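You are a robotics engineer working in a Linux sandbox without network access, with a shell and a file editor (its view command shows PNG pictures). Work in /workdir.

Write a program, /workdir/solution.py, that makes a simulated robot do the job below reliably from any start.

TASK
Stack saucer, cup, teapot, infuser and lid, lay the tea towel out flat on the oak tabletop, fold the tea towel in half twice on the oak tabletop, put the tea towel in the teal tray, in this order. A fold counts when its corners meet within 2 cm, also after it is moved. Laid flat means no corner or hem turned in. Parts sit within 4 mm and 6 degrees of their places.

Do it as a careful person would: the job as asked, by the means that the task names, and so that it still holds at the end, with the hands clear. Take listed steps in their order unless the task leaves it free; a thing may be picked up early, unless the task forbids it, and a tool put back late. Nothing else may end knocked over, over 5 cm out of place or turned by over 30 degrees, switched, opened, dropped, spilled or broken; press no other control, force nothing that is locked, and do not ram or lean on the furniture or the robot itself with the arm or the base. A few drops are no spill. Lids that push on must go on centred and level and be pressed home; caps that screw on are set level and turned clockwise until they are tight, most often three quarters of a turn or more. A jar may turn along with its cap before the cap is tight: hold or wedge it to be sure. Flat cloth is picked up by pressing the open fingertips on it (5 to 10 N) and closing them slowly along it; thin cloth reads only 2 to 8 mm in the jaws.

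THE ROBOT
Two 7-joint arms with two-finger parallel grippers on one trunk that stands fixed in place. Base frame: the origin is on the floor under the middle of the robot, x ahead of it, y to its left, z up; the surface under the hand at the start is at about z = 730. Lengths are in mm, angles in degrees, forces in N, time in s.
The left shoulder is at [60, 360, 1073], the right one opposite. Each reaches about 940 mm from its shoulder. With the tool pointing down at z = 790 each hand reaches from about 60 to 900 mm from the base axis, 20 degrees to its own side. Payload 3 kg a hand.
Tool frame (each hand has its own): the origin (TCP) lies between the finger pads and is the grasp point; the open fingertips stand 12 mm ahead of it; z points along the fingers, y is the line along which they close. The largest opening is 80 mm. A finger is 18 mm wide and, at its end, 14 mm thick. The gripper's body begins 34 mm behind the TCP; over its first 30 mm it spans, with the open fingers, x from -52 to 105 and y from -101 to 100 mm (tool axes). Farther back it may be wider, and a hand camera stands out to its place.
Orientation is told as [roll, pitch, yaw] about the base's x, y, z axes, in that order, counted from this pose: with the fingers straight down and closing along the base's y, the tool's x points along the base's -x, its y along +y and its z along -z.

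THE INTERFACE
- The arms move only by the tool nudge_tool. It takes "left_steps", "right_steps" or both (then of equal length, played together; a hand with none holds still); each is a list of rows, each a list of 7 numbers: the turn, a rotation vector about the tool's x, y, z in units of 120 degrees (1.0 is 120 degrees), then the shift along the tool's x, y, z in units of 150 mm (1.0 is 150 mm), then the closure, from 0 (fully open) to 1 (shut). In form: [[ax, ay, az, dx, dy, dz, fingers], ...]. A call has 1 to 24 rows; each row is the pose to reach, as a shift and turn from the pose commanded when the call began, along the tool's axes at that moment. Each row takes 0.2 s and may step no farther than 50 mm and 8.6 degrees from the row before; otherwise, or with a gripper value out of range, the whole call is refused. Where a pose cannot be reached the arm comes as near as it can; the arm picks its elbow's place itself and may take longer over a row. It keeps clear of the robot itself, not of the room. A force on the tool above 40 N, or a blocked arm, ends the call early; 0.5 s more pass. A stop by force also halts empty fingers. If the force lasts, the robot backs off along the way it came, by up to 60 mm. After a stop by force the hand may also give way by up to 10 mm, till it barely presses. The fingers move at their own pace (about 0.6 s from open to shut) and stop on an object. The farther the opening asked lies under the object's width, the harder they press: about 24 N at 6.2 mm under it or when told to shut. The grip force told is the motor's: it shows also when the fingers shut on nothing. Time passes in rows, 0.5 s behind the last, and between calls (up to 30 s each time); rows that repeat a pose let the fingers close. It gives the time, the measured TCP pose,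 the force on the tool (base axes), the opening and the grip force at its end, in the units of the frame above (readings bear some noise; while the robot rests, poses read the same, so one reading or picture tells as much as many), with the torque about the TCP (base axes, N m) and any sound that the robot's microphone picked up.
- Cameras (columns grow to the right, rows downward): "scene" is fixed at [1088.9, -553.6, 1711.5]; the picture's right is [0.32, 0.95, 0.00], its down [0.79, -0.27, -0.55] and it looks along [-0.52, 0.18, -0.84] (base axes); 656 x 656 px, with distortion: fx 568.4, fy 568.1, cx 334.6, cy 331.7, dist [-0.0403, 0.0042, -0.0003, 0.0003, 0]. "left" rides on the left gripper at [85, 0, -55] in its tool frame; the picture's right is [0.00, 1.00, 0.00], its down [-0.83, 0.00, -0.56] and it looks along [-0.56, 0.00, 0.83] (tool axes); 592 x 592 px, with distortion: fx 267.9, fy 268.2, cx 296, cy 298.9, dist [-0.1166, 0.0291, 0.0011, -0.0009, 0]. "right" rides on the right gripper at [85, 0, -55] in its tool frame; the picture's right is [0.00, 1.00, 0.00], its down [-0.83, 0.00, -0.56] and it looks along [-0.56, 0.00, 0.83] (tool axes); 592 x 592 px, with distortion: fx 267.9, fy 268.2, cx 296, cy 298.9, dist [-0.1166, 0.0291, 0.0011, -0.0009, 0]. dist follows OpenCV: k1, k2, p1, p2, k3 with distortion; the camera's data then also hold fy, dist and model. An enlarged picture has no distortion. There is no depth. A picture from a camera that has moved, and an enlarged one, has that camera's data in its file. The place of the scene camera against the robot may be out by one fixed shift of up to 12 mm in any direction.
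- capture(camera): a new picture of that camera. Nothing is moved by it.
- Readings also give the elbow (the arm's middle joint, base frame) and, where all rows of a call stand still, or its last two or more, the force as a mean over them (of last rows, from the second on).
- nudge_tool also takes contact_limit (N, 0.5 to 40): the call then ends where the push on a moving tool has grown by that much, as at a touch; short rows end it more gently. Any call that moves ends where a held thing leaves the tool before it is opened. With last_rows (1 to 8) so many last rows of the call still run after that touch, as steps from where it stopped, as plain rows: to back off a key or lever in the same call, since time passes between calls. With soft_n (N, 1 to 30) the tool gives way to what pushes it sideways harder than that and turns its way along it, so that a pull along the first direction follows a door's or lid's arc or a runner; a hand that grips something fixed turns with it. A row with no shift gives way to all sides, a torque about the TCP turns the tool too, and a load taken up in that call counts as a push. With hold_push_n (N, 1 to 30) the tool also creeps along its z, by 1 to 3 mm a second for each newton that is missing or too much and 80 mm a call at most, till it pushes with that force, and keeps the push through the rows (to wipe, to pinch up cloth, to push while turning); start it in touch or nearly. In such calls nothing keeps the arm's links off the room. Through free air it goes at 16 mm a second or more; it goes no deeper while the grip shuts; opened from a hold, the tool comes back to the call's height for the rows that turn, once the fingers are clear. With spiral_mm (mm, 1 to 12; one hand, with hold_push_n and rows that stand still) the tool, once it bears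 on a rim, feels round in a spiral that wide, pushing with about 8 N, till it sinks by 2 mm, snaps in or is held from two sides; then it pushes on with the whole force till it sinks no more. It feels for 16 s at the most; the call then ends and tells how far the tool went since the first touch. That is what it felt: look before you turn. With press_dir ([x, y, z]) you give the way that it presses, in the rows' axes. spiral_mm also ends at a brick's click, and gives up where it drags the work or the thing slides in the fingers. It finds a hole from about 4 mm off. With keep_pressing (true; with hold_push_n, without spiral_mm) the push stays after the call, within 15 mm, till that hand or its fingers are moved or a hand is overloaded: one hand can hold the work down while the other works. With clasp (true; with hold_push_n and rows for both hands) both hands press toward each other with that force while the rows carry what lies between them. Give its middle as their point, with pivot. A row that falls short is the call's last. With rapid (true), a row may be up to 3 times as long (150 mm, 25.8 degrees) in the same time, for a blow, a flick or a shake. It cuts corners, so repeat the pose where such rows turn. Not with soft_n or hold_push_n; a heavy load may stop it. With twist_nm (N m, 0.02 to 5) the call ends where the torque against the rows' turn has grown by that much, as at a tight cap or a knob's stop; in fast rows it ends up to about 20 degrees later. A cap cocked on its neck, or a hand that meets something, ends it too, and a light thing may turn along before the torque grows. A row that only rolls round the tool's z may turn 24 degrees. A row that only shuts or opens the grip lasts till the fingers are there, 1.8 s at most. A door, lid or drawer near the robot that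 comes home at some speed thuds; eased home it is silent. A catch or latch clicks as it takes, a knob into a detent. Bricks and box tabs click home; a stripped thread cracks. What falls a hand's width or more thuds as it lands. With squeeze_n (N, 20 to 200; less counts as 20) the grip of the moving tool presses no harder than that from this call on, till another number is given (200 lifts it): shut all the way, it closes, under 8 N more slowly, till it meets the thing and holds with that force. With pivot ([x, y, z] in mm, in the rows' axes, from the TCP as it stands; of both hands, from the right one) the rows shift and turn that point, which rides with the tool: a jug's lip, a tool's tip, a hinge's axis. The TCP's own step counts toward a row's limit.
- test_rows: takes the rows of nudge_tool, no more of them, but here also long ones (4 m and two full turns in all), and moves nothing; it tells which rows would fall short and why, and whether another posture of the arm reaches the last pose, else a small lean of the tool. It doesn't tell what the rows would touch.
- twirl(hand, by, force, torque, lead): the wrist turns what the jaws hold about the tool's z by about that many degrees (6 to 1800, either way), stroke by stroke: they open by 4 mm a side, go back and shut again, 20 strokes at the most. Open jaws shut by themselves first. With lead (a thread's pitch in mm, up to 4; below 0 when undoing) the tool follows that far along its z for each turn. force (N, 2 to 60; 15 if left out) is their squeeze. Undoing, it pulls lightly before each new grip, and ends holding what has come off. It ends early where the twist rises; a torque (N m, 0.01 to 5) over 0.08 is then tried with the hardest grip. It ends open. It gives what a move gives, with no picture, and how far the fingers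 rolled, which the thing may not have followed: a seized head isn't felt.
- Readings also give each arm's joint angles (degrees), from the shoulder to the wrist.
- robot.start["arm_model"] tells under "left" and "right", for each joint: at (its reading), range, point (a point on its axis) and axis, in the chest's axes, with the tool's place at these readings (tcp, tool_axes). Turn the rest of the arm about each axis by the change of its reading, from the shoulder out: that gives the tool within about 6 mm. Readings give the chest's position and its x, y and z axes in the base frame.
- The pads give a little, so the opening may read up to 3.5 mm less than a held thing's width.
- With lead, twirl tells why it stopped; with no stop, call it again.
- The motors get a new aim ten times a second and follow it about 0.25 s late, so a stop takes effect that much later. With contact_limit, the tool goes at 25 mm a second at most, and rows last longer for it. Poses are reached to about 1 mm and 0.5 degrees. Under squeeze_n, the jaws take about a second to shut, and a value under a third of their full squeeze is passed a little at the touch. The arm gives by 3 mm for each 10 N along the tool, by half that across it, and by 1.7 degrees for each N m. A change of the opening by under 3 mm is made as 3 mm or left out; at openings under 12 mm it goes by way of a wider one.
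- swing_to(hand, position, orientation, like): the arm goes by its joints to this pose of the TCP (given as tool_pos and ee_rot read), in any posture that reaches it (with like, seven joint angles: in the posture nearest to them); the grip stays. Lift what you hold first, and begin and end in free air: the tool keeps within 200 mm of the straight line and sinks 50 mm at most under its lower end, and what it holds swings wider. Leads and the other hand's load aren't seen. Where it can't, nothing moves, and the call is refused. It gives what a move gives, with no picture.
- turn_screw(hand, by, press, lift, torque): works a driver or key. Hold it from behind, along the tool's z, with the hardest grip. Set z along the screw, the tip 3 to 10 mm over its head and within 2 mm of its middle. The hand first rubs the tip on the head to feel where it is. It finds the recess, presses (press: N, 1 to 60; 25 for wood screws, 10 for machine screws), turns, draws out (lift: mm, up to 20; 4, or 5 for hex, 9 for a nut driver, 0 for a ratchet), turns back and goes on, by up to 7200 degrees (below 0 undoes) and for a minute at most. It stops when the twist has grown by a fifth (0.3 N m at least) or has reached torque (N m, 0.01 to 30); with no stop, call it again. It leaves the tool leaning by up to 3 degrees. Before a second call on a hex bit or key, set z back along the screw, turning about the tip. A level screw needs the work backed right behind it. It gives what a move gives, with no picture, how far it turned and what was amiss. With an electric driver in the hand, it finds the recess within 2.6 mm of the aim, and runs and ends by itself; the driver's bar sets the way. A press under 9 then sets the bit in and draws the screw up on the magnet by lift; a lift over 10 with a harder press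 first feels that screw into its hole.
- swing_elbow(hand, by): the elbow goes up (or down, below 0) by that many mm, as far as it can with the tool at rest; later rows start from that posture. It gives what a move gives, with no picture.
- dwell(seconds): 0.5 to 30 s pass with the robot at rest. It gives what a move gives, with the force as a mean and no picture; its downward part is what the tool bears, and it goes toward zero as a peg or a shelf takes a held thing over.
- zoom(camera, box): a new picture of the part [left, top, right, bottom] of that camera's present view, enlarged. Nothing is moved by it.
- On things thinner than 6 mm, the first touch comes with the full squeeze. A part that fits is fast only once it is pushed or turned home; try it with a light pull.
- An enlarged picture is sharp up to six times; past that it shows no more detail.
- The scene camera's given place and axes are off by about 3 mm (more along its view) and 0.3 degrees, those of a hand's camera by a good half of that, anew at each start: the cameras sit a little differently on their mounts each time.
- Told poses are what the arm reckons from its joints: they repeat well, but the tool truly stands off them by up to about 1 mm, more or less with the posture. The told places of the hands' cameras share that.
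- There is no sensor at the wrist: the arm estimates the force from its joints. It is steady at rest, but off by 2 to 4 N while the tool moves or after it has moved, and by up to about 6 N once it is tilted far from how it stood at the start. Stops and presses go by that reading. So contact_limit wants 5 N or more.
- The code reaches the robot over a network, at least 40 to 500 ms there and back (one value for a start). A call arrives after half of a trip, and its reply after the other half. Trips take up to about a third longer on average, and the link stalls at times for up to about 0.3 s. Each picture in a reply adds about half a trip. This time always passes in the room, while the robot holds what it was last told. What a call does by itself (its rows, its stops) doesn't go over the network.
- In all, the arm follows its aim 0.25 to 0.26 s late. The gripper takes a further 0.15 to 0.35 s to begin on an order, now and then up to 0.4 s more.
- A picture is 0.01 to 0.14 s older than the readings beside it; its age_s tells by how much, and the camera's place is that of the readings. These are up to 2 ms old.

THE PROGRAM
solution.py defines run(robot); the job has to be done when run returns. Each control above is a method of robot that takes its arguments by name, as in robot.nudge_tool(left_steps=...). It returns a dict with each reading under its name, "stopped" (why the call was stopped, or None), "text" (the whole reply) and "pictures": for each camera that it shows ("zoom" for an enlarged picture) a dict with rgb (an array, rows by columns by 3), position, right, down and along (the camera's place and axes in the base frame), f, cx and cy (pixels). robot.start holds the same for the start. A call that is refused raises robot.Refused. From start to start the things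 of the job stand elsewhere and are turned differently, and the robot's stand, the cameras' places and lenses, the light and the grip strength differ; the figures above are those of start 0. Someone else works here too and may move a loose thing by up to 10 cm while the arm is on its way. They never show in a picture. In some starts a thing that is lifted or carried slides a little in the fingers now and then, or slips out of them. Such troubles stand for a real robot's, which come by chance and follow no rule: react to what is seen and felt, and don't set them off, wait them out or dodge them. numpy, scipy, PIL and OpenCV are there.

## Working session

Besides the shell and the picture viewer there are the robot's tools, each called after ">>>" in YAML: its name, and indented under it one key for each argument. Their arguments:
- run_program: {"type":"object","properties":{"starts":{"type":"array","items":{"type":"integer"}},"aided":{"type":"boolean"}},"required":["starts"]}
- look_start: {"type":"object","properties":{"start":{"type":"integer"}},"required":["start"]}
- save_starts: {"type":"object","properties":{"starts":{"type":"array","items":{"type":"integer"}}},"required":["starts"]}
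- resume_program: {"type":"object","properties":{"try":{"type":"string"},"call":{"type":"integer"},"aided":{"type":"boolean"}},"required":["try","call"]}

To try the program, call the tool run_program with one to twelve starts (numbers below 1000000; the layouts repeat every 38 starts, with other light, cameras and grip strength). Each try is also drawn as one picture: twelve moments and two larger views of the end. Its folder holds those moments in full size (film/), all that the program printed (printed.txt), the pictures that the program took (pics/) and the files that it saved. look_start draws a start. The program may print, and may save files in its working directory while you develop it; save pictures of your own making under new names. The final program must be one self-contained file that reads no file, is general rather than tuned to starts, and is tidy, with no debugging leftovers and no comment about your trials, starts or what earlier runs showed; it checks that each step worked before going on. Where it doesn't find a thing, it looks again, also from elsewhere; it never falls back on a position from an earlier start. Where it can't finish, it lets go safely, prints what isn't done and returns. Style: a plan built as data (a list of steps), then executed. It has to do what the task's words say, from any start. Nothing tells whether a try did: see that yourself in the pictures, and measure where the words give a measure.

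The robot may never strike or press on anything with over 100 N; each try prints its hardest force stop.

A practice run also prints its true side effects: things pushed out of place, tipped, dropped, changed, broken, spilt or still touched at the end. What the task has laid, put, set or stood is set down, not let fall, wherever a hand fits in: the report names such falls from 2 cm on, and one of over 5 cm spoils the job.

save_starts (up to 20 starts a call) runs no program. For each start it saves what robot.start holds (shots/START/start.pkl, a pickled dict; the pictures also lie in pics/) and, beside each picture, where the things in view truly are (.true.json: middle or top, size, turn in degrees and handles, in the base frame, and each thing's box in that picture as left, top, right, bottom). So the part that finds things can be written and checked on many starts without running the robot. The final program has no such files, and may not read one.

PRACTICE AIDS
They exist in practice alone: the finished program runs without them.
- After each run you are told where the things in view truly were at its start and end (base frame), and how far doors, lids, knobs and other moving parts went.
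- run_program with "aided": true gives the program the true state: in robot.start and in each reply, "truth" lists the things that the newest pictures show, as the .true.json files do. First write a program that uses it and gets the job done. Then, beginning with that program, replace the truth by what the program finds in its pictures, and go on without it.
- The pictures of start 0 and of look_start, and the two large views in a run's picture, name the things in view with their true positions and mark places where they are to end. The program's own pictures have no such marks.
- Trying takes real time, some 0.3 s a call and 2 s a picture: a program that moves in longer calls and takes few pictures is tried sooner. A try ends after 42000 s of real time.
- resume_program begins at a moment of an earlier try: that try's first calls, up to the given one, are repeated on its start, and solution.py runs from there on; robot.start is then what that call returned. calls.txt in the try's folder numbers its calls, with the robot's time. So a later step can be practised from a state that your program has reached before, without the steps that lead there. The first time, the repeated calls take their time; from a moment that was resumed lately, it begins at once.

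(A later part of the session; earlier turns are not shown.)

```bash
cd /workdir; cat dev/fake.py; echo ----; cat dev/e57.py | head -70; echo ----; cat /tmp/sub.py; sed -n 1,40p dev/tea.py; grep -h "> within" runs/{072,113}*/log.txt | awk '{print $NF}' | sort | uniq -c; grep -h -A0 "> fold " runs/072*/log.txt | awk '{print $9}' | tr '\n' ' '
```

```text
# offline planner check with a kinematics-free fake robot
exec(open('/workdir/dev/ld.py').read())
def fmt(a):
    if isinstance(a,(float,np.floating)): return '%.0f'%a
    if isinstance(a,np.ndarray): return str(np.round(a).astype(int).tolist()).replace(' ','')
    if isinstance(a,(list,tuple)): return '('+' '.join(fmt(x) for x in a)+')'
    return str(a)
def note(*a):
    if a[0] in ('choose',): print('   ',*[fmt(x) for x in a])
class FR:
    def __init__(s,st): s.start=st
def fake_job(n):
    s,T=start(n); job=Job(FR(s)); t=T['oak tabletop']; job.table=Frame(np.array(t.get('top',t.get('centre')),float),t['yaw']+90)
    tb=job.table; job.tea_tray=Frame(tb.at(-71,278),tb.angle); job.tray=Frame(tb.at(-80,-300),tb.angle)
    z=4.
    for p in PARTS: job.placings[p]=Placing(tb.at(-176,230,z),UP,tb.angle); z+=p.seat
    rig=job.rig; rig.can=lambda legs: True
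    def play(legs,step=48.,swing=8.4,**o):
        rows=rig.samples(legs,step,swing)
        if rows:
            for h,(p,a,g) in rows[-1].items(): rig.aim[h]=(p,a); rig.gap[h]=g
        return True
    rig.play=play; rig.width=lambda h: 2.0 if rig.gap[h]==0 else rig.gap[h]; rig.pose=lambda h: rig.aim[h]
    return job
if __name__=='__main__':
  for n in map(int,sys.argv[1:]):
    job=fake_job(n); tb=job.table; print(n,r1(tb.centre),tb.angle,'lane',lane(job))
    for holder in HANDS[:1]:
        job.park(*HANDS); job.rig.aim[holder]=(tb.at(-100,60,20),tool_axes(azimuth(holder,tb.centre))); job.rig.gap[holder]=0.
        t=time.time(); tip=trail(job,holder); print('    tip',fmt(tb.local(tip)),'%.1fs'%(time.time()-t))
        f=other(holder); job.rig.aim[f]=(tip+UP*20,tool_axes(heading(job.rig.aim[holder][0]-tip))); job.rig.gap[f]=0.
        t=time.time(); k,st,c=plan_crown(job,380.); print('    keeper',k,fmt(tb.local(c)),'%.1fs'%(time.time()-t))
    convey(job,st); f=other(k); job.rig.aim[f]=(c+UP*20,tool_axes(heading(job.rig.aim[k][0]-c)))
    stretch=lambda j,l: 240.; spread(job)
----

import json
PAR = {}
def params():
    f = '/workdir/dev/queue.json'; q = json.load(open(f))
    if q: PAR.update(q[0]); json.dump(q[1:], open(f, 'w'))
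def geo(job):
    t = truth(job.rig, 'tea towel'); C = np.array(t['own_corners'], float)
    v = unit(at_height(C[1] + C[2] - C[0] - C[3], 0.0)); u = np.cross(v, UP); u *= np.sign(u @ (np.array(t['centre']) - C.mean(0)))
    return C, u, v
ORDER = [0, 1, 3, 2]
def pressed(job, hand, push, narrow, rate=4.0, dither=0.0, dy=0.0, twist=0.0, wag=0.0, drift=0.0, rest=5, dwell=0):
    rig = job.rig; p, axes = rig.aim[hand]; gap = rig.gap[hand]; n = max(int(abs(gap - narrow) / rate), 1); x = unit(at_height(axes[:, 0], 0.0)); y = axes[:, 1]
    legs = [{hand: (), 'rows': rest}] + [{hand: (p + (x * dither + y * dy) * (-1) ** i * (i < n) + drift * i / n, turn(UP, twist * i / n + wag * (-1) ** i * (i < n)) @ axes, gap + (narrow - gap) * i / n)} for i in range(1, n + 1)]
    if dwell: legs.append({hand: (), 'rows': dwell})
    rows = rig.samples(legs, 48.0, 8.5)
    for k in range(0, len(rows), 21):
        part = rows[k:k + 21]; dz = (rig.aim[hand][0] - (p if k == 0 else rows[k - 1][hand][0]))[2] * (k > 0)
        rig.play([{hand: (r[hand][0] + UP * dz, r[hand][1], r[hand][2])} for r in part], swing=8.55, persist=2, hold_push_n=push, press_dir=[float(a) for a in -rig.aim[hand][1][2]])
def trial(job, n, gap=54, push=9, inset=19, lean=0, bias=0.0, stops=(0.01,), lift=70, pre_=(), **kw):
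    rig = job.rig
    C, u, v = geo(job); mid = at_height(C.mean(0), TABLE_Z)
    V = (C[ORDER] - mid) @ v; U = (C[ORDER] - mid) @ u
    def state():
        L = ((np.array(truth(rig, 'tea towel')['own_corners'], float)[ORDER] - mid) @ v - V) * (1, -1, 1, -1)
        return '[%.0f %.0f|%.0f %.0f]' % (L[0], L[1], L[0] - L[2], L[1] - L[3])
    pre = 'span %d %d off %d %d du %d' % (V[1] - V[0], V[3] - V[2], V[0] - V[2], V[1] - V[3], U[:2].mean() - U[2:].mean())
    point = mid + u * (max(U[:2].mean(), U[2:].mean()) + inset) + v * bias
    options = [(cost + 20.0 * (poses[hand][1][:, 0] @ u > 0) + 8.0 * abs(np.degrees(np.arcsin(poses[hand][1][:, 2] @ u)) - lean) + 100.0 * (hand != LAST[0]), poses) for hand in HANDS for cost, poses in press_poses(job, hand, [(0.0, point, heading(u))], gap)]
    poses = min(options, key=lambda x: x[0])[1] if LAST[0] else reachable(job, options, gap); (hand, (p0, axes)), = poses.items(); s = []
    if LAST[0]: rig.play([{hand: (p0 + UP * 16.0, axes, gap)}, {hand: (p0 + UP * 9.0,)}, {hand: (p0 + UP * 5.0,)}], step=24.0)
    else: touch_down(job, poses, pre_[0][0] if pre_ else gap)
    for i, (g0, to, undo) in enumerate(pre_):
        pressed(job, hand, 9.0, to); s.append(state())
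        if to < 12: rig.play([{hand: (None, None, 12.0)}])
        g1 = pre_[i + 1][0] if i + 1 < len(pre_) else gap
        if undo: pressed(job, hand, 9.0, undo, 7.0, rest=2)
        rig.play([{hand: (p0 + UP * 8.0,)}, {hand: (p0 + UP * 16.0, None, g1)}, {hand: (), 'rows': 1}, {hand: (p0 + UP * 5.0,)}], persist=2); s.append('r' + state()); jaw(job, hand)
    LAST[0] = hand; shown = dict(kw, pre=pre_)
    drift = -u * kw.pop('drift', 0.0); twist = kw.pop('twist', 0.0)
    for i, stop in enumerate(stops):
        share = (rig.gap[hand] - stop) / gap
        pressed(job, hand, push[i] if isinstance(push, list) else push, stop, drift=drift * share, twist=twist * share, rest=5 if i == 0 else 1, **kw); s.append(state())
        if PAR.get('jaw', 1): jaw(job, hand)
    rig.gap[hand] = 0.0; rig.settle(hand); w = [rig.width(hand), rig.reading[hand + '_finger_force']]; p1 = rig.aim[hand][0]
    if lift:
        rig.play([{hand: (p1 + UP * lift,), 'rows': 4}, {hand: (), 'rows': 1}], persist=2); s.append(state()); w.append(rig.width(hand))
        if PAR.get('jaw', 1): jaw(job, hand)
    log('   > TRIAL %d gap%d p%s in%d lean%d bias%d %s | %s | %s w %s' % (n, gap, push, inset, np.degrees(np.arcsin(axes[:, 2] @ u)) + 0.01, bias, shown, pre, ' '.join(s), w))
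    if n == len(PAR['trials']) - 1: return False
    if lift: rig.play([{hand: (p1 + UP * 4.0,)}], step=15.0, persist=2)
    rig.play([{hand: (None, None, 12.0)}])
    pressed(job, hand, 9.0, min(80.0, gap + PAR.get('over', 12.0)), 7.0, drift=-drift, twist=-twist, rest=2); rig.play([{hand: (rig.aim[hand][0] + UP * 25.0,)}], persist=2)
    return True
LAST = [None]
def run(robot):
    try:
        job = Job(robot); JOB.append(job); setup(job); rig = job.rig; params()
        robot.start['pictures'].update({h: rig.call('capture', camera=h)['pictures'][h] for h in HANDS})
        rig.call('capture', camera='scene')
        C = np.array(truth(rig, 'tea towel')['own_corners'], float)
        ORDER[:] = [0, 1, 3, 2] if C[:2, 2].sum() > C[2:, 2].sum() else [3, 2, 0, 1]
        for n, t in enumerate(PAR['trials']):
            if not trial(job, n, **t): break
    except Exception:
        import traceback; log(traceback.format_exc())
----
def sub(f, old, new):
    s=open('/workdir/dev/'+f).read(); assert s.count(old)==1,(f,old,s.count(old)); open('/workdir/dev/'+f,'w').write(s.replace(old,new))
def cut(f, a, b, new):
    s=open('/workdir/dev/'+f).read(); i=s.index(a); j=s.index(b,i) if b else len(s); open('/workdir/dev/'+f,'w').write(s[:i]+new+s[j:])


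# ---------------------------------------------------------------- finding the tea things

DARKER, BRIGHTER, BLUER, WHITER, EITHER = (0.2, 0.2, -1.0), (0, 0, 1.0), (-0.5, -0.9, -0.3), (0.5, 0.9, 0.3), None


@dataclass(frozen=True)
class Part:
    """A round part, measured from the middle of its foot.

    rims: circles that show as edges: radius, height, the change of tone going outward, weight, and the
        range of elevations, in the plane through the axis, from which they show.
    marks: circles that lie on one kind of surface: radius, height, kind.
    limbs: points (radius, height) on the handle; a negative radius is on the spout.
    seat: how far above this part's foot the next one stands.
    grip: the grasp point's radius and height, and how far the fingers lean toward the axis there.
    jaws: the opening to come with, and the width that the held part reads.
    """
    name: str
    radius: float
    height: float
    seat: float
    rims: tuple
    marks: tuple
    grip: tuple = ()
    jaws: tuple = ()
    limbs: tuple = ()


SAUCER = Part("saucer", 61.0, 15.0, 5.0,
              rims=((59.3, 15.0, BLUER, 1.0, 0, 180), (61.0, 15.0, WHITER, 0.5, 92, 180)),
              marks=((20, 7, "china"), (42, 11, "china"), (54, 14, "china"), (68, 10, "wood")))
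CUP = Part("cup", 45.0, 50.0, 42.0,
           rims=((45.1, 50.0, DARKER, 1.0, 0, 180), (41.9, 48.5, EITHER, 0.3, 0, 180),
                 (45.1, 43.0, BLUER, 1.0, 0, 78), (45.1, 38.0, WHITER, 1.0, 0, 78)),
           marks=((10, 50, "grey"), (28, 50, "grey"), (40, 50, "grey"), (52, 45, "wood")),
           grip=(42.8, 42.0, 5.0), jaws=(26.0, 5.0),
           limbs=((52, 42), (58, 43), (64, 40), (68, 30)))
TEAPOT = Part("teapot", 50.0, 72.0, 32.0,
      1 -0.47
      1 -0.60
      1 -0.77
      1 -0.91
      1 -193.53
      1 -2.19
      1 -269.99
      1 -74.90
      1 -75.34
      1 -89.98
      1 -90.04
      1 -90.20
      1 -90.69
      1 0.01
      1 0.36
      1 0.37
      1 0.84
      1 1.01
      1 1.22
      1 1.40
      1 1.59
      1 14.78
      1 14.94
      1 15.00
      1 2.32
      1 2.51
      1 2.73
      1 88.48
      1 89.54
      8 False
     33 True
-179.99  31.85  -94.93  -180.20  -165.72  -100.88  -180.04  0.00  16.01  -91.49  -0.06  16.81  -87.96  -89.06  -0.22  1.59  0.84  1.22  5.70  -87.32  -87.77  -88.49  0.37  0.39  -90.84  0.01  5.27  -92.95  -215.99  -164.98  -163.53  -0.60  1.17  -97.43  -0.47  0.23  1.01  11.14  -86.86  -87.42  2.73  4.36  -87.58  1.40  4.62  -89.84  -90.13  2.51  2.32  8.29  0.10  -0.34  0.36  0.47  -91.21  -91.15  -91.49  -0.77  -14.07  -2.19  -23.50  -2.14  -0.91  -16.44  -0.46  15.68  -87.63  -89.20  -31.90  -1.52  14.62  -89.04  -0.69  14.93  -82.04  -81.68 
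```

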